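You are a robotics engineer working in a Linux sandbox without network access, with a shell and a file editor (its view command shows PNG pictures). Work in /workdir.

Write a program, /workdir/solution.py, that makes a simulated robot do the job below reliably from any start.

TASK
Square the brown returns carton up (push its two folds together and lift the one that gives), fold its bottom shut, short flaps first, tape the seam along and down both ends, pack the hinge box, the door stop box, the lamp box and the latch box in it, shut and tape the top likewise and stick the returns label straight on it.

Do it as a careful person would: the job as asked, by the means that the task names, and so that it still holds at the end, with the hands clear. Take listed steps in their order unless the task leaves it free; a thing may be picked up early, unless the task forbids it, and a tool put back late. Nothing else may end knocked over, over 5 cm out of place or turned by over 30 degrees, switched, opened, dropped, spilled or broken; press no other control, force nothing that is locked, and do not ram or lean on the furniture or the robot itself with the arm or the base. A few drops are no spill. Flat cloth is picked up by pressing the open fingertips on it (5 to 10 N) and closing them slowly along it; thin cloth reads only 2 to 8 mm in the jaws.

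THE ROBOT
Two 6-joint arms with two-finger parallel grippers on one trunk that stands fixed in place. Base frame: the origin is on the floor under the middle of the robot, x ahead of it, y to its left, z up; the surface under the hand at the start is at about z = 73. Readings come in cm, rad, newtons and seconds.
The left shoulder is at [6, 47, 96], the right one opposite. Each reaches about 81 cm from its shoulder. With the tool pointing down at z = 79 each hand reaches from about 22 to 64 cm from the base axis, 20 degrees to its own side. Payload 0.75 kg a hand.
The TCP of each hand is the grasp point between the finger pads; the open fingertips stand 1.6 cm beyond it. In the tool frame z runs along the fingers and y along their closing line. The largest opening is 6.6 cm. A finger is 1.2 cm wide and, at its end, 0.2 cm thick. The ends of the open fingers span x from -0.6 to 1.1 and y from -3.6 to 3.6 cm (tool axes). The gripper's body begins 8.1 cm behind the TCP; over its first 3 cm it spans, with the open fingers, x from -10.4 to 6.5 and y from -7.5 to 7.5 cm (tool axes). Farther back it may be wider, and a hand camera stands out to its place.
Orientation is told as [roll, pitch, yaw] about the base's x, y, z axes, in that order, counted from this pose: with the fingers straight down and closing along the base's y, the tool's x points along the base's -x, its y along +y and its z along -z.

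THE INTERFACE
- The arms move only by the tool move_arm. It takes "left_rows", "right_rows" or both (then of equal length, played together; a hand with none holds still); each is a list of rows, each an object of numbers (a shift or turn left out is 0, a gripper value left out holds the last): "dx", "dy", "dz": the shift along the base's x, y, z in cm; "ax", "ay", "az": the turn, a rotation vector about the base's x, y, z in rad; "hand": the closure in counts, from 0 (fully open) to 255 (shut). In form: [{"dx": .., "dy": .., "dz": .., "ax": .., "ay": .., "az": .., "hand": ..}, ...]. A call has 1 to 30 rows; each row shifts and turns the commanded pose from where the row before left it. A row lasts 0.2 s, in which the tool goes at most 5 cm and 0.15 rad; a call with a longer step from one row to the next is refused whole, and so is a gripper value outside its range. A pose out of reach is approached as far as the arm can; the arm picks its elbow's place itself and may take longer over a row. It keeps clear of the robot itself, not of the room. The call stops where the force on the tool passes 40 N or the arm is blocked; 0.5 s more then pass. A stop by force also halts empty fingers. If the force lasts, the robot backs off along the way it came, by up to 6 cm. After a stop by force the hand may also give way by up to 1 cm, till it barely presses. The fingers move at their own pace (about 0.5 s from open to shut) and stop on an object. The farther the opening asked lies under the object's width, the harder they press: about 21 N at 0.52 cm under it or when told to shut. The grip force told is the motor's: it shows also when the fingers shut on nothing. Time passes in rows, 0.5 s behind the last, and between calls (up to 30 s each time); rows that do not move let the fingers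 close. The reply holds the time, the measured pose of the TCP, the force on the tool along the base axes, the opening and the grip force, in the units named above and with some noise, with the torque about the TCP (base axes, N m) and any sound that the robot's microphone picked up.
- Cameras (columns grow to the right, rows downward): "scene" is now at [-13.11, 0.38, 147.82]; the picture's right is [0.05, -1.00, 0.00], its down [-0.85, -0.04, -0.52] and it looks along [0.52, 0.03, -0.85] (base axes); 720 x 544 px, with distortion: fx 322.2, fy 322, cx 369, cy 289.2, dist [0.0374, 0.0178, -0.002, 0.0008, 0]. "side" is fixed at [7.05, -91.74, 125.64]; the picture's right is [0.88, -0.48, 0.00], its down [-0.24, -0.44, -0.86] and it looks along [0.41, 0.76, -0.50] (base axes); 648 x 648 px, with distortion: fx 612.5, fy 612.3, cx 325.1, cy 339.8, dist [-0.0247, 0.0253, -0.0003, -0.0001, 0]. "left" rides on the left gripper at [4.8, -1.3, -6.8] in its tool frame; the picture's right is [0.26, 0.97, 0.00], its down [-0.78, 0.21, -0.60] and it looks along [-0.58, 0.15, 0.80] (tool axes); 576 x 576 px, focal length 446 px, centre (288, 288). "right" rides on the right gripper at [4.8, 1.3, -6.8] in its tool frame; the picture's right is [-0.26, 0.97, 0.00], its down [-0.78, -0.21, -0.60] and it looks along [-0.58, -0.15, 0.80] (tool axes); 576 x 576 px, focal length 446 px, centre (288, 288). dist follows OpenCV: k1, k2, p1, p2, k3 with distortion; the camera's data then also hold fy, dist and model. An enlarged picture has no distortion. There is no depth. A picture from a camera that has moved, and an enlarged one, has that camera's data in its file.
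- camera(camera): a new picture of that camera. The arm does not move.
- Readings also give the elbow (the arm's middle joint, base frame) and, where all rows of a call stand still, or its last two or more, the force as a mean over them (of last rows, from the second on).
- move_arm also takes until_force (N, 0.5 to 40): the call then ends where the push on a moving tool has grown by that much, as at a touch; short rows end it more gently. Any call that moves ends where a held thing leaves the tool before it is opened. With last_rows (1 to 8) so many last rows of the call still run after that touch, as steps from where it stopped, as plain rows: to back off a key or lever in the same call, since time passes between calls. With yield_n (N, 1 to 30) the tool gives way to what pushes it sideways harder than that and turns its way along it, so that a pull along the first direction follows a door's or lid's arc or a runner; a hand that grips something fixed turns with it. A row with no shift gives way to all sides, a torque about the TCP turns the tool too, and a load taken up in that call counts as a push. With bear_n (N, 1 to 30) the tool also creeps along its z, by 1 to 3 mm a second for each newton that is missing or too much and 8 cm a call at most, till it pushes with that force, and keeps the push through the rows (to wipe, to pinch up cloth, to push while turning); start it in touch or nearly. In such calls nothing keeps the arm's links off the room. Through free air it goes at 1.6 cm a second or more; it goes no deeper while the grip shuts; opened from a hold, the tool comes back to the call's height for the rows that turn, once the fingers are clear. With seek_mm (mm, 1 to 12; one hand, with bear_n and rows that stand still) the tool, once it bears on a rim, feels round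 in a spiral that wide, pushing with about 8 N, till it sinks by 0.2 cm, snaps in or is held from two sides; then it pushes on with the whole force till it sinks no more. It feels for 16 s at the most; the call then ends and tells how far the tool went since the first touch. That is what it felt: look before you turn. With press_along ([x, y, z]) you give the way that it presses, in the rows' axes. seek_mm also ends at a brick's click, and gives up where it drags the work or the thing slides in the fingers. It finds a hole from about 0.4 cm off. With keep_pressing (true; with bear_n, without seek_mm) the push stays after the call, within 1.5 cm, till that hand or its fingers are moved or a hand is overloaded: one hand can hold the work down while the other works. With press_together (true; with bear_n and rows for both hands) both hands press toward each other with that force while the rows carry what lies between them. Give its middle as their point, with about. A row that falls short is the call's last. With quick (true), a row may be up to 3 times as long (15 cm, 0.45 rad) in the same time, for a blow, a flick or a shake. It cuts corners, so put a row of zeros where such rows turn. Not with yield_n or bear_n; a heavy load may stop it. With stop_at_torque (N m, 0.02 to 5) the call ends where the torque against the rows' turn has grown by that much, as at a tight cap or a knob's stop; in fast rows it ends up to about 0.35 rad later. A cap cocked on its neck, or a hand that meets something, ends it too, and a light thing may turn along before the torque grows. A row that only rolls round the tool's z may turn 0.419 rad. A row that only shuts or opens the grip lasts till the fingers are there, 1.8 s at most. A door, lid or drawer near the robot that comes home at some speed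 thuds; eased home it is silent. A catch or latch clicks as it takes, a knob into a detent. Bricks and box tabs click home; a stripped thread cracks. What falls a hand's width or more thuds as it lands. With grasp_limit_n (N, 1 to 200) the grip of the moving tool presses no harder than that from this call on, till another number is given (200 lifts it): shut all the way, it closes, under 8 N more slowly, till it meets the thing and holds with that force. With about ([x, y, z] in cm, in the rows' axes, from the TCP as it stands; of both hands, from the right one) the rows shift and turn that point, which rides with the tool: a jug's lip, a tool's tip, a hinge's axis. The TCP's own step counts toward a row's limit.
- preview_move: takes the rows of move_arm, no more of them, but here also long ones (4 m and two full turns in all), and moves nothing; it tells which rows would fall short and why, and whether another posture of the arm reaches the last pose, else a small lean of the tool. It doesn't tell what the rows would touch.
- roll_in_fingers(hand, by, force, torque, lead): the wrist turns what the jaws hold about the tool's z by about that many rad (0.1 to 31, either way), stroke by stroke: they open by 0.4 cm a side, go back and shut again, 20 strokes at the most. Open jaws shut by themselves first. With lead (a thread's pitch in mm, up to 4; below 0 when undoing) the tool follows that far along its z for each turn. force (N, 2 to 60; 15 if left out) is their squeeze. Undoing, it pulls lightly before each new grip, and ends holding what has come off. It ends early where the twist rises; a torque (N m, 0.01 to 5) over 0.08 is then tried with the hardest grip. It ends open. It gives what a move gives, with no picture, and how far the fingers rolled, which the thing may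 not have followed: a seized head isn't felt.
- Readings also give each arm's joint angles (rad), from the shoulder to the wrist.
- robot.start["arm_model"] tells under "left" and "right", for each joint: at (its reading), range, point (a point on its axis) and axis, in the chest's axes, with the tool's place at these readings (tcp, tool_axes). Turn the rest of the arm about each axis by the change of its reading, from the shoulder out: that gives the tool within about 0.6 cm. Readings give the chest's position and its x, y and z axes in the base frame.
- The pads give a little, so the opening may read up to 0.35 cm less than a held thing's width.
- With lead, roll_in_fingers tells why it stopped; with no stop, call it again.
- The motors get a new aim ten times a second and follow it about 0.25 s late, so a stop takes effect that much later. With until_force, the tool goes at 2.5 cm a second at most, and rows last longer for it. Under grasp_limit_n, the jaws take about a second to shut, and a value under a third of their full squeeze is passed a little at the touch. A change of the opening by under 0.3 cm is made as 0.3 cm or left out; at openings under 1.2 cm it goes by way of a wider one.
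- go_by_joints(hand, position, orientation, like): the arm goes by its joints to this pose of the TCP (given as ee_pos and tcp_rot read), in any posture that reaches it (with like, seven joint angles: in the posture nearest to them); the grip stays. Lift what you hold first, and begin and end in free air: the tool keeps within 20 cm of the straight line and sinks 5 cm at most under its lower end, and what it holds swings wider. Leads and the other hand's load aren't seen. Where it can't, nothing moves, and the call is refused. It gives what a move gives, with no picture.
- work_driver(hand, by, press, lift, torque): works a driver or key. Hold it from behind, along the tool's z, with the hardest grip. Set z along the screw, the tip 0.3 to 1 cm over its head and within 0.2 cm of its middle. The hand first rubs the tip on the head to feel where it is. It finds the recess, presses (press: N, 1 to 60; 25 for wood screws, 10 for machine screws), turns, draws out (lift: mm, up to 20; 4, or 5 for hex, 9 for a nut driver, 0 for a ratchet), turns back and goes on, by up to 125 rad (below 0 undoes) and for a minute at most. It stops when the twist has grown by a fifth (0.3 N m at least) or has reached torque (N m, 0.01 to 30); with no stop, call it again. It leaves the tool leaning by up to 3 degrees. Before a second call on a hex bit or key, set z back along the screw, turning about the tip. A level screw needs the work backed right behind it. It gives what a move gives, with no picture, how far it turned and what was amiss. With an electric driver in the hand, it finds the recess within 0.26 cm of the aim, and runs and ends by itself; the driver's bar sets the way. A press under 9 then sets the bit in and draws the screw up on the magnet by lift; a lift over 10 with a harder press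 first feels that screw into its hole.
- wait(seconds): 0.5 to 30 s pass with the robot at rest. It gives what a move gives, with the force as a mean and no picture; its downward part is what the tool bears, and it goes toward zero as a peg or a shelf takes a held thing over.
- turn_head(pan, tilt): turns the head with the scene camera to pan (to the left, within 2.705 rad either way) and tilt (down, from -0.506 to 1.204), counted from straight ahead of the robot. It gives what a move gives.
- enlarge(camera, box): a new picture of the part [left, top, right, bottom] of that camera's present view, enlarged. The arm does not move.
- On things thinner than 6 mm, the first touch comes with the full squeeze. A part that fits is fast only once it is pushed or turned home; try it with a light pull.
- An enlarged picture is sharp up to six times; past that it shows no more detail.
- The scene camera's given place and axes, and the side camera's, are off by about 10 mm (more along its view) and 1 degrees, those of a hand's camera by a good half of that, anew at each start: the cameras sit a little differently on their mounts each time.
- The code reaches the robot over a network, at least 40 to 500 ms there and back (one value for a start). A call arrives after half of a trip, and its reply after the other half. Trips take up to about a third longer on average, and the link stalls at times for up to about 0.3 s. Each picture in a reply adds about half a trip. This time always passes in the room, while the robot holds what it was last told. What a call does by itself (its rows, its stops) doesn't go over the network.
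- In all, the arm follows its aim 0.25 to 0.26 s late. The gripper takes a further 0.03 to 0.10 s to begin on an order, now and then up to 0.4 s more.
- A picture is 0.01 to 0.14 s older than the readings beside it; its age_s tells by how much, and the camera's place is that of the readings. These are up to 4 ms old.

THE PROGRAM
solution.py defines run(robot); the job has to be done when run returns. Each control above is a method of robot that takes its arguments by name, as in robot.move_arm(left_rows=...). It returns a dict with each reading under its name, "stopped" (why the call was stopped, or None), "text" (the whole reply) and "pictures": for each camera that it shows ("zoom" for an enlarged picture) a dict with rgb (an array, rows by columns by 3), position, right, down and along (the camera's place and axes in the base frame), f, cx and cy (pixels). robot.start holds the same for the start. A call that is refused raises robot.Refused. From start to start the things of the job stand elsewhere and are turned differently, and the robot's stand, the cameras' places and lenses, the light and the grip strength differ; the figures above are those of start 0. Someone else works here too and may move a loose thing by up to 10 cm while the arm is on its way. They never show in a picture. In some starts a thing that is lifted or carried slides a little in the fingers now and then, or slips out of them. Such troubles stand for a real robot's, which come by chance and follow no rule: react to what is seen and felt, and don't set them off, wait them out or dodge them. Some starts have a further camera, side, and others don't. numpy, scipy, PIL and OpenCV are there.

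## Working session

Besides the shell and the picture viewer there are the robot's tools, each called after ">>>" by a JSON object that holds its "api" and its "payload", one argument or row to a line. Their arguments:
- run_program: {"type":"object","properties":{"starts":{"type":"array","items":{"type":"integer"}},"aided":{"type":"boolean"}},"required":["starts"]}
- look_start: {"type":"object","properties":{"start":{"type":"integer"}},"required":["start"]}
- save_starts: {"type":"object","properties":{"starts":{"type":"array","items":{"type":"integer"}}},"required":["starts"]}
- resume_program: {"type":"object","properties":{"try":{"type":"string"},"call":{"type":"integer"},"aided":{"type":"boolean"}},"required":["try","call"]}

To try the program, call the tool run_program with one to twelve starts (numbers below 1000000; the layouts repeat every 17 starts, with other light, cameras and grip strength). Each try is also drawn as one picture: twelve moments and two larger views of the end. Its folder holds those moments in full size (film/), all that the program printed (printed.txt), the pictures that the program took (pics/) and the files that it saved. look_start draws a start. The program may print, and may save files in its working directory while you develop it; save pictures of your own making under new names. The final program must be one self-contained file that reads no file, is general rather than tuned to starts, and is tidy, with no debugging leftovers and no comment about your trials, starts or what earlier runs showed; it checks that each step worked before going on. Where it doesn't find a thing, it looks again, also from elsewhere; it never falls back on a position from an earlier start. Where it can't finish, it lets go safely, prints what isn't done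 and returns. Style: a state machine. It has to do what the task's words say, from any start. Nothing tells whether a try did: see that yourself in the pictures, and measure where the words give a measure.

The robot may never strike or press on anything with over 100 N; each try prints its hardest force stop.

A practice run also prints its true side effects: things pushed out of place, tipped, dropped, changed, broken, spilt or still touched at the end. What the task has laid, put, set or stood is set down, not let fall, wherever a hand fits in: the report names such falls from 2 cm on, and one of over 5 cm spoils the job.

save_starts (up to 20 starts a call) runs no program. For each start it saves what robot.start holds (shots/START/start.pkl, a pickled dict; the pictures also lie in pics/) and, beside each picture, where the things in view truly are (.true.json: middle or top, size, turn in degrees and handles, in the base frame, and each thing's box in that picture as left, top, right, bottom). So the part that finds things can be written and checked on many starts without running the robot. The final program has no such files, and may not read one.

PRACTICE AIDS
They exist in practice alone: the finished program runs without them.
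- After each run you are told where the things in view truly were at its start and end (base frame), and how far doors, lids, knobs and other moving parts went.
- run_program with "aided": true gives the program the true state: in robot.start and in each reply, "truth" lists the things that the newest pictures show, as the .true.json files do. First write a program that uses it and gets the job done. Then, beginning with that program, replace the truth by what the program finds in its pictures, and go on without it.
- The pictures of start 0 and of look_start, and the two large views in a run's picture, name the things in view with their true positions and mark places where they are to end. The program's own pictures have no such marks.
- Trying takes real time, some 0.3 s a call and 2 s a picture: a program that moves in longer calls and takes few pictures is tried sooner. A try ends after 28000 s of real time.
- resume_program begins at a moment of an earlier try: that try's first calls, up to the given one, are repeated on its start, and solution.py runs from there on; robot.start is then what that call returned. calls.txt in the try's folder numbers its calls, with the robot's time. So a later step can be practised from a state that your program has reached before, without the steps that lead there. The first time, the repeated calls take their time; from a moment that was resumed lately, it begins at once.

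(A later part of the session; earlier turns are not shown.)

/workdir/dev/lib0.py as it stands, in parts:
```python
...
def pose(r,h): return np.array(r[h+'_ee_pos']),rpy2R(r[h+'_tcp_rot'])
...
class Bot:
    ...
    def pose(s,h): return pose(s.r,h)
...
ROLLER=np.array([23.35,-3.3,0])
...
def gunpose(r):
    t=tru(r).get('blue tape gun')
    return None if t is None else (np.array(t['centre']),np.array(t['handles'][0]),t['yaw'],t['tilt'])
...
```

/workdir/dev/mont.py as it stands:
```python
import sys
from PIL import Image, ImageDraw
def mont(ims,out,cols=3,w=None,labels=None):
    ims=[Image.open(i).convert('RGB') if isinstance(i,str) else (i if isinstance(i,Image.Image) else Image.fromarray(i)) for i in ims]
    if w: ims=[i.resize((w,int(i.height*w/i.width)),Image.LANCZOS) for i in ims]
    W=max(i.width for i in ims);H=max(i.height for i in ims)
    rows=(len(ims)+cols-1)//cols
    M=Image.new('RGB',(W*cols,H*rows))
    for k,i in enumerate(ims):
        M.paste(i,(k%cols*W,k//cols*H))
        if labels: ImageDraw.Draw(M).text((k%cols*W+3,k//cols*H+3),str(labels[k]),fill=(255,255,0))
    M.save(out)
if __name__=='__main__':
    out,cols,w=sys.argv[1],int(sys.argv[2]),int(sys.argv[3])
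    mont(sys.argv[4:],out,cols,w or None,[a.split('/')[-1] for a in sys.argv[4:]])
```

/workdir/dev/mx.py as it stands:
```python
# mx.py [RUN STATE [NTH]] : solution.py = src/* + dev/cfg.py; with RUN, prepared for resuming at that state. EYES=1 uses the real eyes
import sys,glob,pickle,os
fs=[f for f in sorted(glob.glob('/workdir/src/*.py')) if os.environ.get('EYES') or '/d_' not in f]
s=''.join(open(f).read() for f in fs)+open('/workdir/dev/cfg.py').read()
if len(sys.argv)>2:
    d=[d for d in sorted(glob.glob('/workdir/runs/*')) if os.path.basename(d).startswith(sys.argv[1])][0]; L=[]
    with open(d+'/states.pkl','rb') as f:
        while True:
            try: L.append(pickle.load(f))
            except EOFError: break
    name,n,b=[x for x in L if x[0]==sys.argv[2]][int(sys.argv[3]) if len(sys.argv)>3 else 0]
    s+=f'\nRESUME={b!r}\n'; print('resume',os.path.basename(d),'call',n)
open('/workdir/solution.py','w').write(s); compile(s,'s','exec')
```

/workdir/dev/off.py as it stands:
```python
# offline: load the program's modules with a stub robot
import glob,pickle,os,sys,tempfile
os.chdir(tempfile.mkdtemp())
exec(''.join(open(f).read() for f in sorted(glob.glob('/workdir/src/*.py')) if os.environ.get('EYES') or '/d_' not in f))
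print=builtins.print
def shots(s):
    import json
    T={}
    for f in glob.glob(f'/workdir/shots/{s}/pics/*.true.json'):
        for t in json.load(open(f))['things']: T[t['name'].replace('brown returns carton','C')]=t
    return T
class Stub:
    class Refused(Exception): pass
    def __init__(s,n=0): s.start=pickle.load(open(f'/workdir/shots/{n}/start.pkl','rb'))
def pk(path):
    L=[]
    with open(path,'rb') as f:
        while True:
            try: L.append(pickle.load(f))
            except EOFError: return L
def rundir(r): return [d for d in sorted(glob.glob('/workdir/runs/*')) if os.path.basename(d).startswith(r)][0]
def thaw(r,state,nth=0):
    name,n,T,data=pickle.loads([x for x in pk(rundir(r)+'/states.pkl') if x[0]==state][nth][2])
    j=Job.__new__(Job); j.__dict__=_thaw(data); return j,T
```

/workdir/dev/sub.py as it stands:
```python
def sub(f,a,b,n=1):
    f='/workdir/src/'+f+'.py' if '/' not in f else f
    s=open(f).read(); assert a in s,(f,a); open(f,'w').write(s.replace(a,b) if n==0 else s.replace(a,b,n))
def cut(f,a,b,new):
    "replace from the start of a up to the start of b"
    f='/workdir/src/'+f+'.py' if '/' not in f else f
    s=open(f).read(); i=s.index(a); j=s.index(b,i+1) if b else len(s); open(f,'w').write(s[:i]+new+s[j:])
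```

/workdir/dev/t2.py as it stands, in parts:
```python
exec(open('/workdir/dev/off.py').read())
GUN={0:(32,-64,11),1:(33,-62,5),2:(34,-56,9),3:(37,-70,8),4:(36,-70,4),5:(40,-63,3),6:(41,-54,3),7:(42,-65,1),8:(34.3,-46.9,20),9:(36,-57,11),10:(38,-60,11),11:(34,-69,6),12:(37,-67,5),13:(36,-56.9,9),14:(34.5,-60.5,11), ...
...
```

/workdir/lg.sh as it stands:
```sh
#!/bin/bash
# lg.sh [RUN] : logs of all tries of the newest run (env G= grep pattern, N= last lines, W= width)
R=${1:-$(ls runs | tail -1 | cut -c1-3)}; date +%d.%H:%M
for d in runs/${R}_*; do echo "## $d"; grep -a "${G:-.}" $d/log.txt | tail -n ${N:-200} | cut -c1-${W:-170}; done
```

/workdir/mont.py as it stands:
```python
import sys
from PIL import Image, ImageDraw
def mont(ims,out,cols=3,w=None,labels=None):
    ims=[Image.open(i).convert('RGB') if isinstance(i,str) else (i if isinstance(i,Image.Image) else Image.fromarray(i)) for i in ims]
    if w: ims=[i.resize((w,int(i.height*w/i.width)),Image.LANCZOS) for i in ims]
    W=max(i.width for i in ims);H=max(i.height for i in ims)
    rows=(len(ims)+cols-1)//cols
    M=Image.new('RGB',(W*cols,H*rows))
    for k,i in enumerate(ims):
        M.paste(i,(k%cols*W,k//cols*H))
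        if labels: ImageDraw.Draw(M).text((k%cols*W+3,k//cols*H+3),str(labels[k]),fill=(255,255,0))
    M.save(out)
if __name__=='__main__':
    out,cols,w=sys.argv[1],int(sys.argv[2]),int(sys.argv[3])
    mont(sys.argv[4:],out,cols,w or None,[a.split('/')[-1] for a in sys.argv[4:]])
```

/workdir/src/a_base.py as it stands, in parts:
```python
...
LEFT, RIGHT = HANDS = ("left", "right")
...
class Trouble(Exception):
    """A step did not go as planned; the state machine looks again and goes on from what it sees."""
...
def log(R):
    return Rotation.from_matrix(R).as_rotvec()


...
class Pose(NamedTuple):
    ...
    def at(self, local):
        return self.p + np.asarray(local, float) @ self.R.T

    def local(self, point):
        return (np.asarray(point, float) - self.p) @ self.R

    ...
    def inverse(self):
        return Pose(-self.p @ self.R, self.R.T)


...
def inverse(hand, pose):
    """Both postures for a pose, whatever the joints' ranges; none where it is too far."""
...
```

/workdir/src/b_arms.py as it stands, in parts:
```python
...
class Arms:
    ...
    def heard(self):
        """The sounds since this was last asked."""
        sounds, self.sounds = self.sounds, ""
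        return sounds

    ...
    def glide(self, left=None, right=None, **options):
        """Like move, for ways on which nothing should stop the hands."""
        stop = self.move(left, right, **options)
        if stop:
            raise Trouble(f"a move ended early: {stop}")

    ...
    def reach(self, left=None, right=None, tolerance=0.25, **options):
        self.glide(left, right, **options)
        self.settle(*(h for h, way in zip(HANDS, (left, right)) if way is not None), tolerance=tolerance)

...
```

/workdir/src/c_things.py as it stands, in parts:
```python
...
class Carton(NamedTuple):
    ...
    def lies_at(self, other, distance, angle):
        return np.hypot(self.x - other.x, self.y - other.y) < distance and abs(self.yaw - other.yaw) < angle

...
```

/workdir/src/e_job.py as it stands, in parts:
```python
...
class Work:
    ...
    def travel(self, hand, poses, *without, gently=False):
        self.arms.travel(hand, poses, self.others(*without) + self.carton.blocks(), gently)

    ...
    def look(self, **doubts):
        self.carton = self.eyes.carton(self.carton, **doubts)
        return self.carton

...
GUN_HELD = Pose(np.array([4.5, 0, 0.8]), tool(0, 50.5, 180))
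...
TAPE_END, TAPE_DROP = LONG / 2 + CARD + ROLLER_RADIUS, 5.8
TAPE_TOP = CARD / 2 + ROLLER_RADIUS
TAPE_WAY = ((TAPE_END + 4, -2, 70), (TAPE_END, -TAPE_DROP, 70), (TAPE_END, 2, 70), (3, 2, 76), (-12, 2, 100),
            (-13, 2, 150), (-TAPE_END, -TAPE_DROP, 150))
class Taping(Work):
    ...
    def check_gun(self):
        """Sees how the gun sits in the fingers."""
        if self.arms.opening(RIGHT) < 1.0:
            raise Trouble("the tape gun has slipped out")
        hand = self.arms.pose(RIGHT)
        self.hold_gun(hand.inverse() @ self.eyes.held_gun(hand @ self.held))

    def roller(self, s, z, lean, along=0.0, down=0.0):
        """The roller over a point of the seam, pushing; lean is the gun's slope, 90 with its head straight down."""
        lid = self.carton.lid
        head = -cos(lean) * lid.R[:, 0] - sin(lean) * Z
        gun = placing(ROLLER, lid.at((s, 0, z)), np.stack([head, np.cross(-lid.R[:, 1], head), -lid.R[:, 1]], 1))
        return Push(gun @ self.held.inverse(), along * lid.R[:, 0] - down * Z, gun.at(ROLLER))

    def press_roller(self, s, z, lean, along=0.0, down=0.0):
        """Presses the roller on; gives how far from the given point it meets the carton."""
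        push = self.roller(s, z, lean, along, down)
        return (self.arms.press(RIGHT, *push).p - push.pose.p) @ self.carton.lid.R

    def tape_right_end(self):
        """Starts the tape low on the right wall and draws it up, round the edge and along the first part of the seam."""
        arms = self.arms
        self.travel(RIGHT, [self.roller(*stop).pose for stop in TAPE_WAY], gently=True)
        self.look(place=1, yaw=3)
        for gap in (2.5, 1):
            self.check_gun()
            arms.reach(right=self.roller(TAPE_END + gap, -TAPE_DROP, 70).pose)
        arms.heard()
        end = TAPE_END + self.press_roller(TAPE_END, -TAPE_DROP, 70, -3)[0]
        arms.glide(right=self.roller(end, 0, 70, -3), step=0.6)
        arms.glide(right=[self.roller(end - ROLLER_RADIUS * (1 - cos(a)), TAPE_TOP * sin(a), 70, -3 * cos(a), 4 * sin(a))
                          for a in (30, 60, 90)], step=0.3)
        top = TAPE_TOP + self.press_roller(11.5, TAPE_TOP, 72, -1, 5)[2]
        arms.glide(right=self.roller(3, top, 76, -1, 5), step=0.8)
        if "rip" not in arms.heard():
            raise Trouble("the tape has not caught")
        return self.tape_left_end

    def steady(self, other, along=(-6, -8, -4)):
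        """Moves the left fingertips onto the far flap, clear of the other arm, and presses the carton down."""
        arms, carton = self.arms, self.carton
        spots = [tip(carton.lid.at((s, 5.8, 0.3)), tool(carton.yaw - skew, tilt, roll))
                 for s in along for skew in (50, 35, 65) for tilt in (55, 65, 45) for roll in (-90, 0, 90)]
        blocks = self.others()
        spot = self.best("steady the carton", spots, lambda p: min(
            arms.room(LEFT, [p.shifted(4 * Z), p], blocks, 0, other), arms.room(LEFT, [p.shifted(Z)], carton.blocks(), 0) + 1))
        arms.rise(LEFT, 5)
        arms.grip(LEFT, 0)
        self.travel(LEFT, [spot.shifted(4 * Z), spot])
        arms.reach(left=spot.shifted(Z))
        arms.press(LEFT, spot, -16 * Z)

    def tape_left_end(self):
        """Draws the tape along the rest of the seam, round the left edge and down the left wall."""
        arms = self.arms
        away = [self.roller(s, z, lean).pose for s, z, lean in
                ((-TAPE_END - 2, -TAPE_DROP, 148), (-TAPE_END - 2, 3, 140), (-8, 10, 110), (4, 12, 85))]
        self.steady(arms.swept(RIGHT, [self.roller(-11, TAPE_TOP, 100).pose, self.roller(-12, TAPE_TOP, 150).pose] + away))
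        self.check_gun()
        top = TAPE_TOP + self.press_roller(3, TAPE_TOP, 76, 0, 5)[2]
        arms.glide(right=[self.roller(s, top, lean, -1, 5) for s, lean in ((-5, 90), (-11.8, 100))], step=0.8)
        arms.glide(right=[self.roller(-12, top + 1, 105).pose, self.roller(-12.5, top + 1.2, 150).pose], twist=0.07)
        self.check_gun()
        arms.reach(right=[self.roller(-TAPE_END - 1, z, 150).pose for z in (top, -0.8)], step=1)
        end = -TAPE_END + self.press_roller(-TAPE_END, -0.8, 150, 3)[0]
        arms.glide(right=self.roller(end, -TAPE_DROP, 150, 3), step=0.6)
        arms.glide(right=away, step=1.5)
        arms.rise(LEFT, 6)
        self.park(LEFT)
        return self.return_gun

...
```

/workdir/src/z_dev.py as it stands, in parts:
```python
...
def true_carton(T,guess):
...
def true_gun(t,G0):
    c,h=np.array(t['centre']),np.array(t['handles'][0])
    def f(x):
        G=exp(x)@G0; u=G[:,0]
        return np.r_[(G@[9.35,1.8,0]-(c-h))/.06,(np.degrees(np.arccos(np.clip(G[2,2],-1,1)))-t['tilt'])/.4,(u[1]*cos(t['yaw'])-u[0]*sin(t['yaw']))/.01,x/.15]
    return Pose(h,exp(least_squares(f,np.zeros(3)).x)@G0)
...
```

View /workdir/v/a.png

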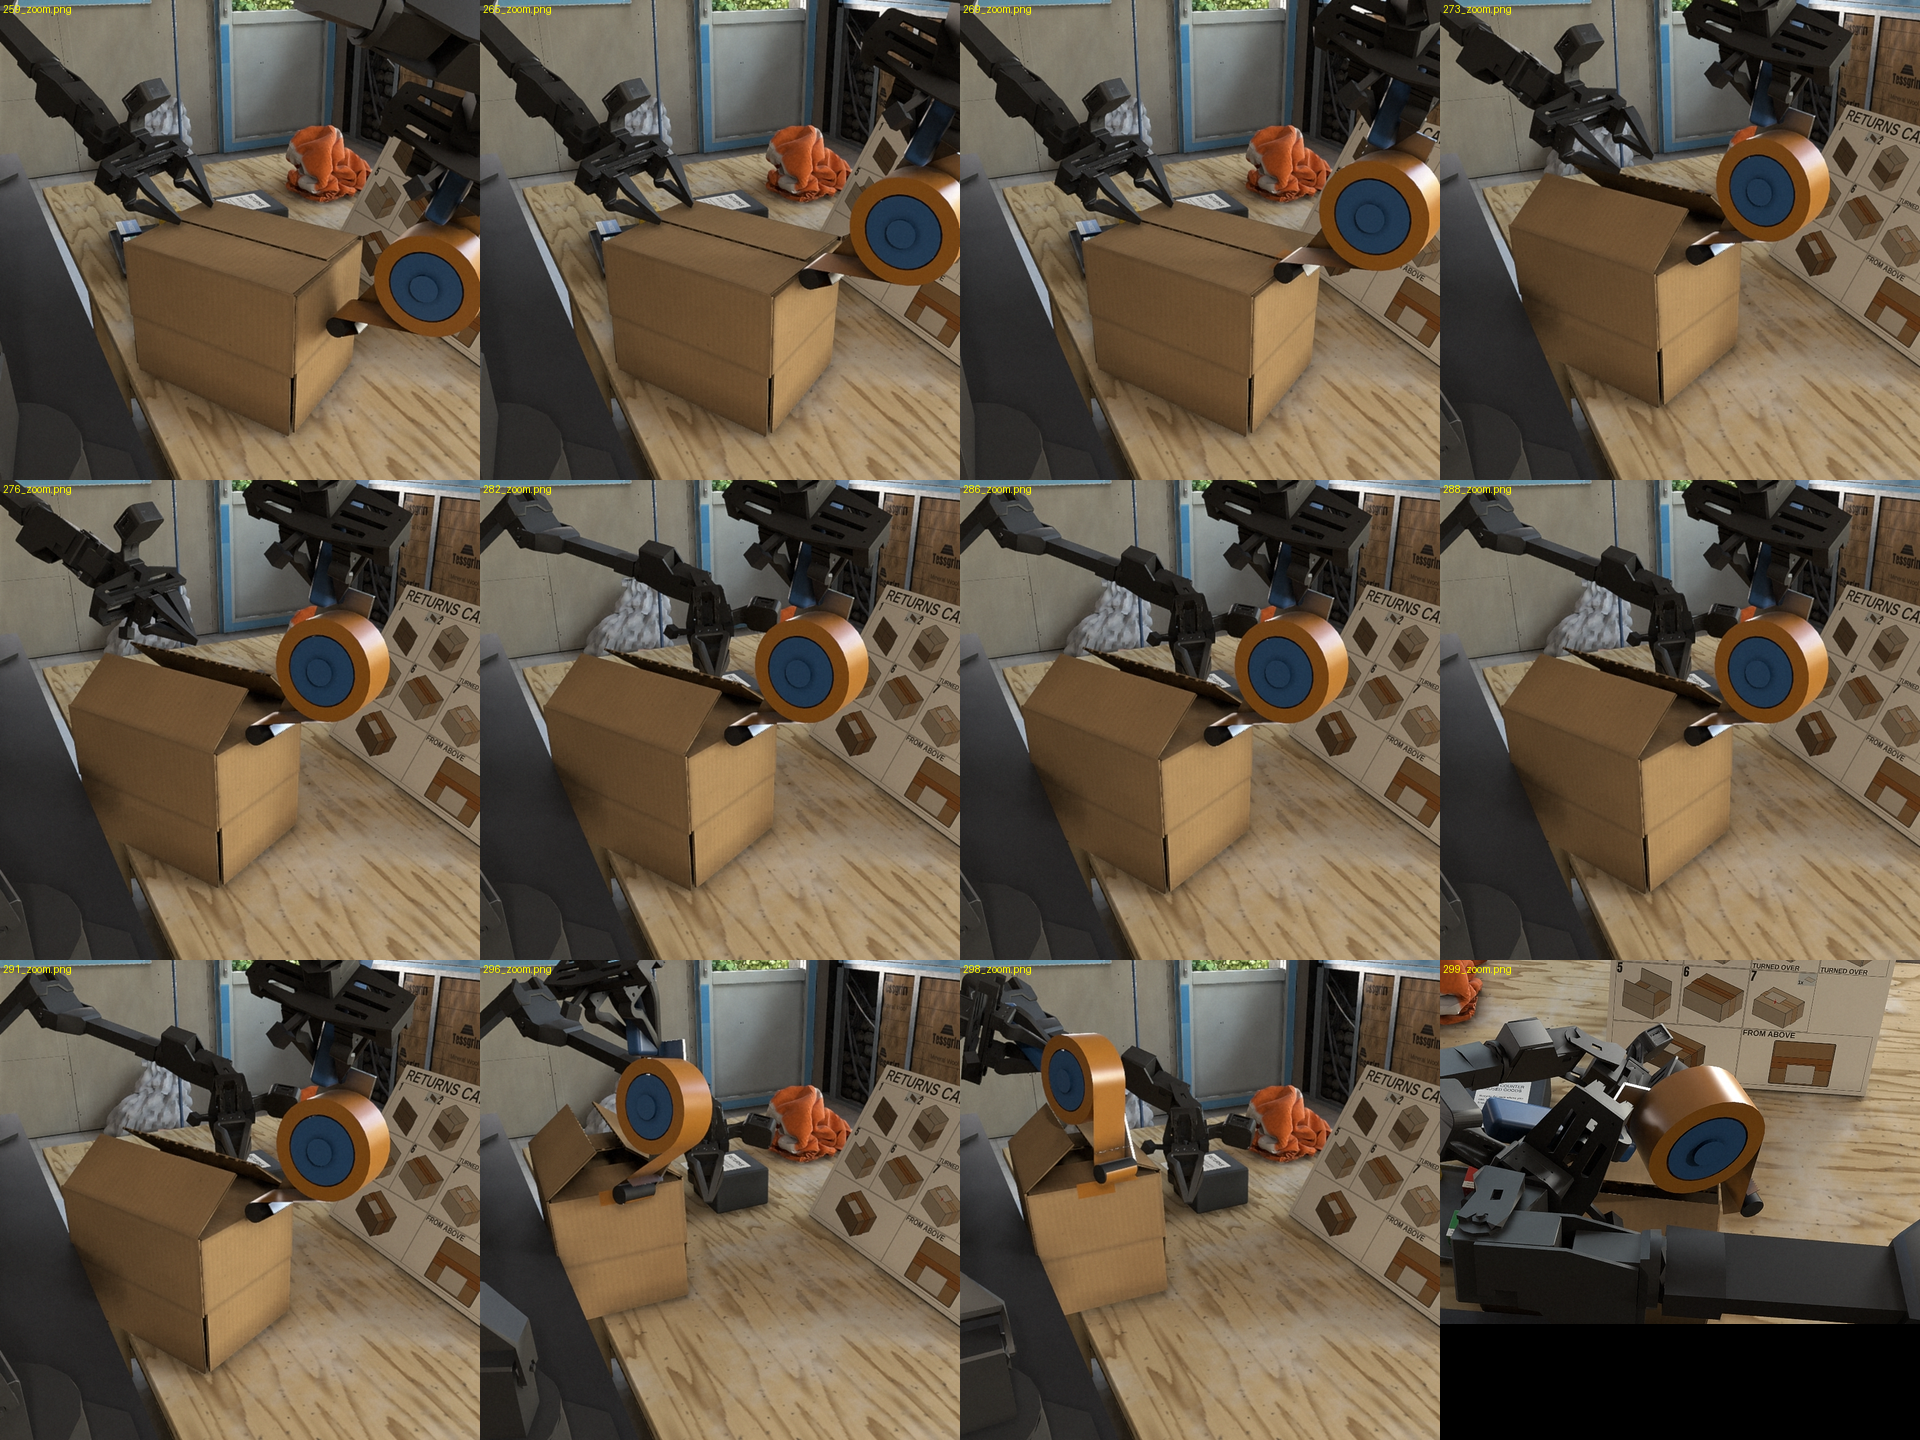

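```bash
cd /workdir && cat > dev/roll.py <<'EOF'
# roll.py RUN : true roller place in the lid's frame at each picture of the taping states
exec(open('/workdir/dev/off.py').read())
d=rundir(sys.argv[1]); first=[x for x in pk(d+'/states.pkl') if x[0].startswith('tape')][0][0]; j,T=thaw(sys.argv[1],first); c=j.carton
for s in pk(d+'/shots.pkl'):
    if not s['state'].startswith(('tape','return')) or not s['truth']: continue
    T={t['name'].replace('brown returns carton','C'):t for t in s['truth']}
    if 'blue tape gun' not in T: continue
    j.arms.reply=s['reply']; h=j.arms.pose(RIGHT); g=true_gun(T['blue tape gun'],(h@GUN_HELD.inverse()).R); c=true_carton(T,c)[0]; L=c.lid
    hd=L.R.T@g.R[:,0]; held=h.inverse()@g
    print(s['n'],'roller',L.local(g.at(ROLLER)).round(1),'axis',np.degrees(L.R.T@g.R[:,2])[[0,2]].round(1),'lean %.0f'%np.degrees(np.arctan2(-hd[2],-hd[0])),'in hand',held.at(ROLLER).round(1),np.degrees(log(held.R@GUN_HELD.R)).round(0))
EOF
python3 dev/roll.py 079 | head -24; ls dev; grep -n "def \|^class" dev/lib0.py | head -60
```

```text
204 roller [18.2  7.6  8.7] axis [-44.8  23. ] lean 42 in hand [11.9  4.1 13.8] [-1. -1.  1.]
205 roller [18.2  7.6  8.7] axis [-44.8  23. ] lean 42 in hand [11.9  4.1 13.8] [-1. -1.  1.]
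207 roller [17.  -1.3 -1.4] axis [ 0.3 -1.4] lean 67 in hand [11.5  4.1 13.9] [-3. -2.  1.]
208 roller [17.  -1.3 -1.4] axis [ 0.3 -1.4] lean 67 in hand [11.5  4.1 13.9] [-3. -2.  1.]
209 roller [17.  -1.3 -1.4] axis [ 0.3 -1.4] lean 67 in hand [11.5  4.1 13.9] [-3. -2.  1.]
211 roller [16.3 -0.  -6.4] axis [-1.6  0.3] lean 70 in hand [11.3  3.9 14.1] [-1. -2.  2.]
213 roller [16.1 -0.4 -6.4] axis [-2.1  1.4] lean 70 in hand [11.3  4.  14. ] [-1. -2.  3.]
215 roller [16.  -0.5 -6.3] axis [-1.2  1.5] lean 70 in hand [11.3  3.8 14. ] [-1. -2.  1.]
216 roller [16.  -0.5 -6.3] axis [-1.2  1.5] lean 70 in hand [11.3  3.8 14. ] [-1. -2.  1.]
218 roller [14.4  0.2 -5.2] axis [-0.5  0.4] lean 70 in hand [11.3  4.  14. ] [-1. -2.  2.]
220 roller [13.9 -0.4 -5.6] axis [0.8 0.5] lean 69 in hand [11.4  4.  13.9] [-2. -2.  1.]
222 roller [14.5 -0.5 -5.7] axis [-0.5  0.4] lean 70 in hand [11.3  4.  14. ] [-1. -2.  2.]
224 roller [13.6 -0.5 -5.5] axis [-0.1  0.5] lean 69 in hand [11.4  3.9 14. ] [-2. -2.  1.]
226 roller [13.5 -0.7 -5.4] axis [1.5 0.7] lean 68 in hand [11.5  4.  13.9] [-2. -2.  1.]
228 roller [13.5 -0.4  0.2] axis [-1.4  1.4] lean 68 in hand [11.3  3.9 14.1] [-0. -2.  2.]
230 roller [13.3 -1.1  0.9] axis [1.5 1.6] lean 70 in hand [11.5  4.  13.9] [-2. -1.  1.]
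232 roller [12.9 -0.9  1. ] axis [-0.5  1.4] lean 73 in hand [11.5  4.1 13.9] [-1. -2.  2.]
234 roller [12.7 -0.7  1.1] axis [-0.4  0.6] lean 81 in hand [11.8  2.9 14. ] [ 1. -1. -1.]
236 roller [13.2 -0.7  0.7] axis [1.5 2.1] lean 78 in hand [11.8  3.3 14. ] [ 0. -1.  0.]
238 roller [13.2 -0.7  0.7] axis [1.5 2. ] lean 78 in hand [11.7  3.3 14. ] [ 0. -1.  0.]
242 roller [13.3 -0.9  0.6] axis [2.3 2.1] lean 78 in hand [11.9  3.3 14. ] [-0. -1. -0.]
244 roller [13.4  0.1  0.6] axis [3.5 2.2] lean 78 in hand [11.8  3.3 14. ] [-0. -1. -0.]
246 roller [13.4  0.7  0.6] axis [4.6 2. ] lean 79 in hand [11.8  3.3 14. ] [-0. -1. -0.]
248 roller [13.4  1.1  0.6] axis [5.5 2.2] lean 79 in hand [11.8  3.3 14. ] [-0. -1. -0.]
cam.py
cfg.py
e1.py
e2.py
e2_pack.py
e2_turn2.py
f1.py
fit.py
g1.py
geo.py
lay.py
lib0.py
mk.py
mont.py
mx.py
off.py
p1.py
p2.py
p3.py
p4.py
p5.py
roll.py
sub.py
t1.py
t2.py
t3.py
t4.py
5:def rv(v): return Rot.from_rotvec(v).as_matrix()
6:def rpy2R(r): return Rot.from_euler('xyz',r).as_matrix()@DOWN
7:def R2rpy(R): return Rot.from_matrix(R@DOWN).as_euler('xyz')
8:def unit(v):
10:def pose(r,h): return np.array(r[h+'_ee_pos']),rpy2R(r[h+'_tcp_rot'])
11:def show(r,tag=''):
16:def proj(c,P):
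24:def zoom(robot,cam,P,rad,c=None):
29:def s1(r,h,tag=''):
33:def Rz(a): return rv([0,0,a])
34:def Ry(a): return rv([0,a,0])
35:def Rx(a): return rv([a,0,0])
36:def fk(h,q):
42:def ik(h,p,R):
57:def q6(r,h): return np.delete(np.array(r[h+'_joint angles']),2)
58:def frame(z,y):
60:def lg(R): return Rot.from_matrix(R).as_rotvec()
61:class Bot:
62:    def __init__(s,robot):
67:    def pose(s,h): return pose(s.r,h)
68:    def rows(s,h,way,v,w):
75:    def move(s,left=None,right=None,v=2.5,w=0.1,tag='',still=0,**kw):
101:    def by(s,h,d,**kw): return s.move(**{h:(s.cmd[h][0]+np.asarray(d,float),None)},**kw)
102:    def go(s,h,p,R,q=None,tag='go'):
109:    def note(s):
111:    def reach(s,left=None,right=None,tol=0.2,n=3,**kw):
121:    def track(s,h,way,tol=.5,n=3,lim=(3,1.5),v=1.5,off=None,tag='track'):
132:    def grip(s,h,c,n=1,**kw):
135:    def wait(s,t=0.5): s.r=s.robot.wait(seconds=t)
136:    def snap(s,P=None,rad=20,cam='side'):
145:def tr(r,names=None):
154:def print(*a,**k):
158:def gun_R(d,th):
160:def gun_tool(c,G,al,tcp=(4.5,0,-0.7)):
163:def tip(pt,R): return np.asarray(pt,float)-1.6*R[:,2],R
164:def sn(a): return np.sin(np.radians(a))
165:def cs(a): return np.cos(np.radians(a))
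166:def ftip(pt,R,side,wd=6.6): return np.asarray(pt,float)-1.6*R[:,2]-side*wd/2*R[:,1],R
167:def tool(az,tilt,roll):
170:def cart(T):
173:def tru(r): return {t['name'].replace('brown returns carton','C'):t for t in r.get('truth',[])}
174:def ang(r):
179:def bye(robot): robot.turn_head(pan=2.5,tilt=-0.4)
180:def follow(h,q,poses):
193:def gop(b,h,poses,tag='gop'):
198:def dump(r):
201:def stand(r):
210:def azi(v): return np.degrees(np.arctan2(v[1],v[0]))
211:def hd(a): return np.array([cs(a),sn(a),0])
213:def jac(h,q,pt=None):
218:def give(h,pose,F,pt=None):
224:def jpath(h,q0,q1,step=0.12):
227:def gunpose(r):
231:def gunframe(r,G0,cl=(9.35,1.8,0)):
233:    def f(x):
238:class Gun:
240:    def __init__(s,b,al=39.5,tcp=(4.5,0,.8)):
242:    def see(s,r):
244:    def cal(s,r):
246:    def tool(s,c,G):
```

```bash
cd /workdir && cat > /tmp/p.py <<'EOF'
exec(open('/workdir/dev/sub.py').read())
cut('e_job','    def tape_right_end(self','    def steady(self','''    def catch_tape(self, end, lean, heights):
        """Rubs the roller on an end wall, further in each time, till tape is heard being drawn; gives that depth."""
        self.arms.heard()
        for depth in (0.4, 0.9, 1.4, 1.9):
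            self.arms.glide(right=[self.roller(end * (TAPE_END - depth), z, lean, -2 * end) for z in heights], step=0.5)
            if "rip" in self.arms.heard():
                return end * (TAPE_END - depth - 0.2)
        raise Trouble("the tape has not caught on the wall")

    def tape_right_end(self):
        """Starts the tape low on the right wall and draws it up, over the edge and along the first part of the seam."""
        arms = self.arms
        self.travel(RIGHT, [self.roller(*stop).pose for stop in TAPE_WAY], gently=True)
        self.look(place=1, yaw=3)
        for gap in (3, 1.5):
            self.check_gun()
            arms.reach(right=self.roller(TAPE_END + gap, -TAPE_DROP, 70).pose)
        end = self.catch_tape(1, 70, (-TAPE_DROP, 1.5 - TAPE_DROP, -TAPE_DROP))
        arms.glide(right=[self.roller(end, 0, 70, -2), self.roller(end, TAPE_TOP + 1.2, 70)], step=0.6)
        arms.reach(right=self.roller(11, TAPE_TOP + 1.2, 72).pose, step=0.8)
        top = TAPE_TOP + self.press_roller(11, TAPE_TOP, 72, 0, 5)[2]
        arms.heard()
        arms.glide(right=self.roller(3, top, 76, -1, 5), step=0.8)
        before = self.carton
        if "rip" not in arms.heard() or not self.look(place=2, yaw=4).lies_at(before, 1.5, 4):
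            raise Trouble("the tape has not caught on the top")
        return self.tape_left_end

''')
cut('e_job','''        arms.reach(right=[self.roller(-TAPE_END - 1, z, 150)''','''        arms.glide(right=away''','''        arms.reach(right=[self.roller(-TAPE_END - 1, z, 150).pose for z in (top, -0.8)], step=1)
        end = self.catch_tape(-1, 150, (-0.8, -2, -0.8))
        arms.glide(right=self.roller(end, -TAPE_DROP, 150, 2), step=0.6)
''')
EOF
python3 /tmp/p.py; cat > dev/cfg.py <<'EOF'
STOP=lambda n,j:n=='lay_on_side'
TRACE=('return_gun',); FILM={'tape_right_end':22,'tape_left_end':22}; CAM='side'
EOF
python3 dev/mx.py 079 tape_right_end
```

```text
resume 079_start14 call 202
```

>>> {"api": "resume_program", "payload": {
  "try": "079_start14",
  "call": 202,
  "aided": true
}}

```text
start 14: the program ran to its end; ended at 273 s after 30 calls; force stops 0; side effects: returns carton back bottom is still touched; returns carton front bottom is still touched; returns gun is still touched; picture: runs/080_start14/film.png
truly, at the start (base frame, cm): brown returns carton middle [42.0, -11.8, 73.2], turned -90.0 degrees; hinge box middle [32.9, 24.1, 74.9], turned -95.0 degrees; brown returns carton inside top [37.5, -11.8, 81.8], turned -90.0 degrees; door stop box middle [31.9, 13.9, 75.4], turned -95.0 degrees; lamp box middle [40.7, 23.3, 76.3], turned -95.0 degrees; latch box middle [39.9, 13.1, 75.1], turned -95.0 degrees; returns label middle [51.9, 15.7, 80.5], turned -90.0 degrees; brown returns carton left bottom flap middle [33.0, -8.3, 73.9], turned to 0.0 degrees (shut 90.0, open 0.0); brown returns carton front bottom flap middle [32.6, -11.8, 73.2], turned to 0.0 degrees (shut 90.0, open 0.0); brown returns carton left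 wall middle [42.0, -8.3, 73.9], turned to 2.0 degrees (shut 90.0, open 0.0); brown returns carton back bottom flap middle [32.6, -28.8, 74.2], turned to 0.0 degrees (shut 90.0, open 0.0); brown returns carton back wall middle [42.0, -28.8, 74.2], turned to 178.0 degrees (shut 90.0, open 0.0); brown returns carton left top flap middle [51.0, -8.3, 73.9], turned to 0.0 degrees (shut 90.0, open 0.0); brown returns carton front top flap middle [51.4, -11.8, 73.2], turned to 0.0 degrees (shut 90.0, open 0.0); brown returns carton right bottom flap middle [33.0, -32.3, 73.5], turned to -0.0 degrees (shut 90.0, open 0.0); spares tray middle [36.4, 18.5, 73.6], turned -95.0 degrees
truly, at the end (base frame, cm): brown returns carton middle [28.5, -25.9, 86.6], turned -61.0 degrees; hinge box middle [32.9, 24.1, 74.9], turned -95.0 degrees; brown returns carton inside top [36.1, -21.7, 91.0], turned -61.0 degrees; door stop box middle [31.9, 13.9, 75.4], turned -95.0 degrees; lamp box middle [40.7, 23.3, 76.3], turned -95.0 degrees; latch box middle [39.9, 13.1, 75.1], turned -95.0 degrees; returns label middle [51.9, 15.7, 80.5], turned -90.0 degrees; brown returns carton left bottom flap middle [32.4, -14.7, 91.3], turned to 89.9 degrees (shut 90.0, open 0.0); blue tape gun middle [47.7, -41.3, 97.4], turned 123.0 degrees; brown returns carton left wall middle [30.2, -10.9, 86.6], turned to 90.5 degrees (shut 90.0, open 0.0); brown returns carton back bottom flap middle [39.9, -19.5, 91.8], turned to 88.2 degrees (shut 90.0, open 0.0); brown returns carton front bottom flap middle [32.3, -23.8, 91.7], turned to 90.2 degrees (shut 90.0, open 0.0); brown returns carton back wall middle [43.6, -17.4, 86.5], turned to 89.5 degrees (shut 90.0, open 0.0); brown returns carton left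 top flap middle [30.1, -10.9, 77.6], turned to -1.3 degrees (shut 90.0, open 0.0); brown returns carton right bottom flap middle [39.8, -28.6, 91.3], turned to 89.9 degrees (shut 90.0, open 0.0); brown returns carton right wall middle [41.9, -32.3, 86.6], turned to 90.5 degrees (shut 90.0, open 0.0)
truly, parts that move: brown returns carton left bottom flap turns from 90 (shut) to 0 (open) degrees: 0 at the start, 0 to 107.5 on the way, 89.9 at the end; brown returns carton front bottom flap turns from 90 (shut) to 0 (open) degrees: 0 at the start, -0.9 to 90.3 on the way, 90.2 at the end; brown returns carton left wall turns from 90 (shut) to 0 (open) degrees: 2 at the start, 2 to 92.1 on the way, 90.5 at the end; brown returns carton back bottom flap turns from 90 (shut) to 0 (open) degrees: 0 at the start, -9.3 to 90.4 on the way, 88.2 at the end; brown returns carton back wall turns from 90 (shut) to 0 (open) degrees: 178 at the start, 87.9 to 178 on the way, 89.5 at the end; brown returns carton left top flap turns from 90 (shut) to 0 (open) degrees: 0 at the start, -1.4 to 0 on the way, -1.3 at the end; brown returns carton front top flap turns from 90 (shut) to 0 (open) degrees: 0 at the start, 0 to 4.8 on the way, 0.8 at the end; brown returns carton right bottom flap turns from 90 (shut) to 0 (open) degrees: -0 at the start, -0 to 157 on the way, 89.9 at the end
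```

```bash
cd /workdir && ./lg.sh | uniq | cut -c1-110; python3 dev/roll.py 080 | cut -c1-90
```

```text
30.03:43
## runs/080_start14
== tape_right_end n=202 t=249.7
      ~ (36.8,-21.8) yaw -59 roll -1 th 92.1 N90 F89 L90 R90 | 1 11 -1 1 up 0.1
    carton n=209 (36.8,-21.8) yaw -59 roll -1 th 92.1 N90 F89 L90 R90 | 1 11 -1 1 up 0.1
      ~ (36.8,-21.8) yaw -59 roll -1 th 92.1 N90 F89 L90 R90 | 1 11 -1 1 up 0.1
      ~ (36.5,-21.8) yaw -60 roll -0 th 91.9 N90 F89 L90 R90 | 1 11 -1 1 up 0.1
      ~ (36.4,-21.8) yaw -61 roll -0 th 91.7 N90 F89 L90 R90 | 1 11 -1 1 up 0.1
      ~ (36.3,-21.8) yaw -61 roll -0 th 91.6 N90 F88 L90 R90 | 1 11 -1 1 up 0.1
      ~ (36.1,-21.6) yaw -61 roll -0 th 90.5 N90 F88 L90 R90 | 1 11 -1 1 up 0.1
FAILED     state=job.step(state) if RECOVER else state()
                                          ~~~~~^^
  File "solution.py", line 1231, in tape_right_end
    end = self.catch_tape(1, 70, (-TAPE_DROP, 1.5 - TAPE_DROP, -TAPE_DROP))
  File "solution.py", line 1221, in catch_tape
    raise Trouble("the tape has not caught on the wall")
<run_path>.Trouble: the tape has not caught on the wall
   n=232 t=272.6 l p[ 34.2 -11.7  93.3] err[-0.2 -0.  -0.3] P[ -0.  -0. -15.] F[-0.5  0.8  9.5] w6.59
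   n=232 t=272.6 r p[ 47.9 -40.7 101.9] err[-0.1  1.  -0.2] P[-1.   1.7 -0. ] F[ 2.5 -3.7 -0.3] w2.18
204 roller [18.2  7.6  8.7] axis [-44.8  23. ] lean 42 in hand [11.8  4.  13.8] [-1. -1.  
205 roller [18.2  7.6  8.7] axis [-44.8  23. ] lean 42 in hand [11.8  4.  13.8] [-1. -1.  
207 roller [17.1 -1.2 -1.4] axis [-0.2 -1.6] lean 68 in hand [11.3  4.  14. ] [-2. -2.  1.
208 roller [17.2 -1.2 -1.4] axis [-0.2 -1.5] lean 68 in hand [11.3  4.  14. ] [-2. -2.  1.
209 roller [17.1 -1.2 -1.4] axis [-0.2 -1.6] lean 68 in hand [11.3  4.  14. ] [-2. -2.  1.
210 roller [17.2 -1.2 -1.4] axis [-0.2 -1.5] lean 68 in hand [11.3  4.  14. ] [-2. -2.  1.
212 roller [17.  -0.4 -6.6] axis [0.7 0.6] lean 71 in hand [11.5  3.8 14. ] [-2. -2.  0.]
214 roller [16.4 -0.8 -6.4] axis [0.1 1.5] lean 69 in hand [11.4  4.  13.9] [-2. -2.  1.]
216 roller [16.3 -0.6 -6.2] axis [-2.   2.4] lean 70 in hand [11.2  3.8 14.2] [-0. -2.  2.
217 roller [16.3 -0.6 -6.2] axis [-2.   2.4] lean 70 in hand [11.2  3.8 14.2] [-0. -2.  2.
219 roller [14.6 -0.2 -4.9] axis [1.7 0.5] lean 69 in hand [11.4  4.1 14. ] [-1. -2.  1.]
221 roller [14.6 -0.7 -5.7] axis [1.7 0.5] lean 69 in hand [11.4  4.  14. ] [-1. -2.  2.]
223 roller [14.8 -0.9 -5.7] axis [1.7 0.5] lean 69 in hand [11.4  3.9 14. ] [-1. -2.  2.]
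225 roller [13.5 -0.4 -5.5] axis [1.8 0.7] lean 69 in hand [11.4  3.9 13.9] [-1. -2.  2.]
227 roller [13.4 -0.1 -5.6] axis [1.  0.6] lean 70 in hand [11.3  3.8 14.1] [-0. -2.  2.]
229 roller [13.4  0.1 -5.6] axis [1.1 0.6] lean 71 in hand [11.3  3.7 14.1] [ 0. -2.  2.]
231 roller [13.6  0.4 -5.9] axis [1.3 0.5] lean 72 in hand [11.4  3.4 14.2] [ 1. -2.  1.]
232 roller [13.6  0.4 -5.9] axis [1.3 0.5] lean 72 in hand [11.4  3.4 14.2] [ 1. -2.  1.]
```

```bash
cd /workdir && python3 mont.py v/a.png 2 720 $(ls runs/080_start14/pics/*zoom.png | tail -5 | head -4); grep -n "rip" runs/048*/log.txt runs/05[01]*/log.txt | head; sed -n 1,40p runs/048*/log.txt | cut -c1-170
```

```text
runs/048_start14/log.txt:7:    ! 13.3 -5 70 ['heard: rip']
runs/048_start14/log.txt:12:    ! 13.3 -2.5 70 ['heard: rip']
runs/048_start14/log.txt:17:    ! 13 1.2 70 ['heard: rip']
runs/048_start14/log.txt:20:    ! 9 1.2 70 ['heard: rip']
runs/048_start14/log.txt:25:    ! 4 1.2 68 ['heard: rip']
runs/050_start14/log.txt:7:grip t=198.2 r p[39.53, -59.67, 75.31] r[-0.012, 0.597, -2.952] F[-3.2, 0.2, 4.0] T[-0.12, -0.05, 0.05] w2.2 g33.0 
runs/051_start14/log.txt:8:    ! 13.3 0 70 ['heard: rip']
runs/051_start14/log.txt:13:    ! 8 1.2 75 ['heard: snap, rip']
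runs/051_start14/log.txt:14:    ! 4 1.2 75 ['heard: rip']
runs/051_start14/log.txt:19:    ! -1 1.2 85 ['heard: rip, rip']
     near roller [15.12 -0.3  -5.06] pred [15.21 -0.12 -5.03] th 69 w [ 0.02 -1.    0.  ] F [-0.53  1.   -4.7 ] w 2.18
   T Bb:89 Bw:89 C:[27.6, -27.6, 86.6] y-73.0 t90 z[81.6, 91.7]  Fb:90 Ft:5 Lb:90 Lt:-1 Lw:91 Rb:90
     near roller [14.15 -0.13 -5.09] pred [13.97 -0.07 -5.03] th 71 w [ 0.01 -1.    0.  ] F [ 4.37  6.51 -3.4 ] w 2.18
   T Bb:89 Bw:89 C:[27.6, -27.6, 86.6] y-73.0 t90 z[81.6, 91.7]  Fb:90 Lb:90 Lt:-1 Lw:91 Rb:90 Rw:91
     touch0 roller [14.03 -0.1  -5.12] pred [14.02 -0.08 -5.02] th 71 w [-0.01 -1.    0.  ] F [ 2.07  1.67 -3.4 ] w 2.18
   T Bb:89 Bw:89 C:[27.6, -27.6, 86.6] y-73.0 t90 z[81.6, 91.7]  Fb:90 Lb:90 Lt:-1 Lw:91 Rb:90 Rw:91
    ! 13.3 -5 70 ['heard: rip']
     touch2 roller [14.07 -0.05 -5.05] pred [13.73 -0.14 -4.84] th 71 w [-0.02 -1.   -0.  ] F [ 2.42 -1.67 -2.3 ] w 2.18
   T Bb:89 Bw:89 C:[27.6, -27.6, 86.6] y-73.0 t90 z[81.6, 91.7]  Fb:90 Lb:90 Lt:-1 Lw:91 Rb:90 Rw:91
     touch4 roller [14.01 -0.08 -5.42] pred [13.2   0.07 -4.87] th 72 w [ 0.01 -1.    0.  ] F [ 4.86  0.52 -1.8 ] w 2.23
   T Bb:89 Bw:89 C:[27.6, -27.6, 86.6] y-73.0 t90 z[81.6, 91.7]  Fb:90 Lb:90 Lt:-1 Lw:91 Rb:90 Rw:91
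    ! 13.3 -2.5 70 ['heard: rip']
     up roller [13.98 -0.2  -3.24] pred [12.9  -0.07 -2.52] th 73 w [ 0.02 -1.    0.  ] F [ 5.34  0.06 -7.4 ] w 2.25
   T Bb:89 Bw:89 C:[27.6, -27.6, 86.6] y-73.0 t90 z[81.6, 91.7]  Fb:90 Ft:5 Lb:90 Lt:-1 Lw:91 Rb:90
     up roller [14.07 -0.29 -0.73] pred [12.91 -0.11  0.02] th 74 w [ 0.02 -1.    0.  ] F [ 4.12  0.84 -8.4 ] w 2.25
   T Bb:89 Bw:89 C:[27.6, -27.6, 86.6] y-73.0 t90 z[81.6, 91.7]  Fb:90 Ft:5 Lb:90 Lt:-1 Lw:91 Rb:90
    ! 13 1.2 70 ['heard: rip']
     corner roller [11.9  -0.1   1.38] pred [11.7  -0.    1.72] th 71 w [ 0.01 -1.    0.  ] F [ 0.32  3.14 -3.4 ] w 2.18
   T Bb:89 Bw:89 C:[27.6, -27.6, 86.6] y-73.0 t90 z[81.6, 91.7]  Fb:90 Ft:5 Lb:90 Lt:-1 Lw:91 Rb:90
    ! 9 1.2 70 ['heard: rip']
     top roller [ 8.79 -0.34  1.32] pred [8.94 0.05 1.54] th 70 w [ 0.02 -1.    0.  ] F [3.04 4.2  1.4 ] w 2.18
   T Bb:89 Bw:89 C:[27.6, -27.6, 86.6] y-73.0 t90 z[81.6, 91.7]  Fb:90 Ft:5 Lb:90 Lt:-1 Lw:91 Rb:90
     hop roller [ 4.18 -0.    3.15] pred [4.22 0.35 3.54] th 69 w [ 0. -1.  0.] F [1.96 5.47 0.  ] w 2.18
   T Bb:89 Bw:89 C:[27.6, -27.6, 86.6] y-73.0 t90 z[81.6, 91.7]  Fb:90 Ft:5 Lb:90 Lt:-1 Lw:91 Rb:90
    ! 4 1.2 68 ['heard: rip']
     hop roller [ 3.73 -0.52  1.3 ] pred [ 3.99 -0.01  1.54] th 68 w [ 0.02 -1.    0.  ] F [0.13 2.15 2.3 ] w 2.18
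   T Bb:89 Bw:89 C:[27.6, -27.6, 86.6] y-73.0 t90 z[81.6, 91.7]  Fb:90 Ft:5 Lb:90 Lt:-1 Lw:91 Rb:90
     cut roller [ 3.98 -0.24  1.25] pred [ 4.33 -0.08  1.31] th 61 w [ 0.01 -1.    0.  ] F [ 0.46  1.53 -0.1 ] w 2.18
   T Bb:89 Bw:89 C:[27.6, -27.6, 86.6] y-73.0 t90 z[81.6, 91.7]  Fb:90 Ft:5 Lb:90 Lt:-1 Lw:91 Rb:90
     cut roller [ 4.18 -0.2   1.2 ] pred [ 4.42 -0.1   1.17] th 56 w [ 0.01 -1.    0.  ] F [-0.96  0.29  0.2 ] w 2.18
   T Bb:89 C:[27.6, -27.6, 86.6] y-73.0 t90 z[81.6, 91.7]  Fb:90 Ft:5 Lb:90 Lt:-1 Lw:91 Rb:90 Rw:91
     cut roller [ 4.35 -0.14  1.1 ] pred [ 4.54 -0.09  1.11] th 52 w [ 0.03 -1.   -0.02] F [-0.48  1.19  0.5 ] w 2.18
   T Bb:89 C:[27.6, -27.6, 86.6] y-73.0 t90 z[81.6, 91.7]  Fb:90 Ft:5 Lb:90 Lt:-1 Lw:91 Rb:90 Rw:91
     cut roller [4.3  0.03 1.12] pred [ 4.46 -0.03  1.02] th 47 w [ 0.02 -1.   -0.02] F [-0.77  0.55 -0.5 ] w 2.18
   T Bb:89 Bw:89 C:[27.6, -27.6, 86.6] y-73.0 t90 z[81.6, 91.7]  Fb:90 Lb:90 Lt:-1 Lw:91 Rb:90 Rw:91
     lift roller [ 3.51 -0.26  5.05] pred [ 3.84 -0.03  4.93] th 53 w [ 0.01 -1.    0.02] F [ 1.63  0.55 -7.7 ] w 2.18
   T Bb:89 Bw:89 C:[27.6, -27.6, 86.6] y-73.0 t90 z[81.6, 91.7]  Fb:90 Ft:5 Lb:90 Lt:-1 Lw:91 Rb:90
```

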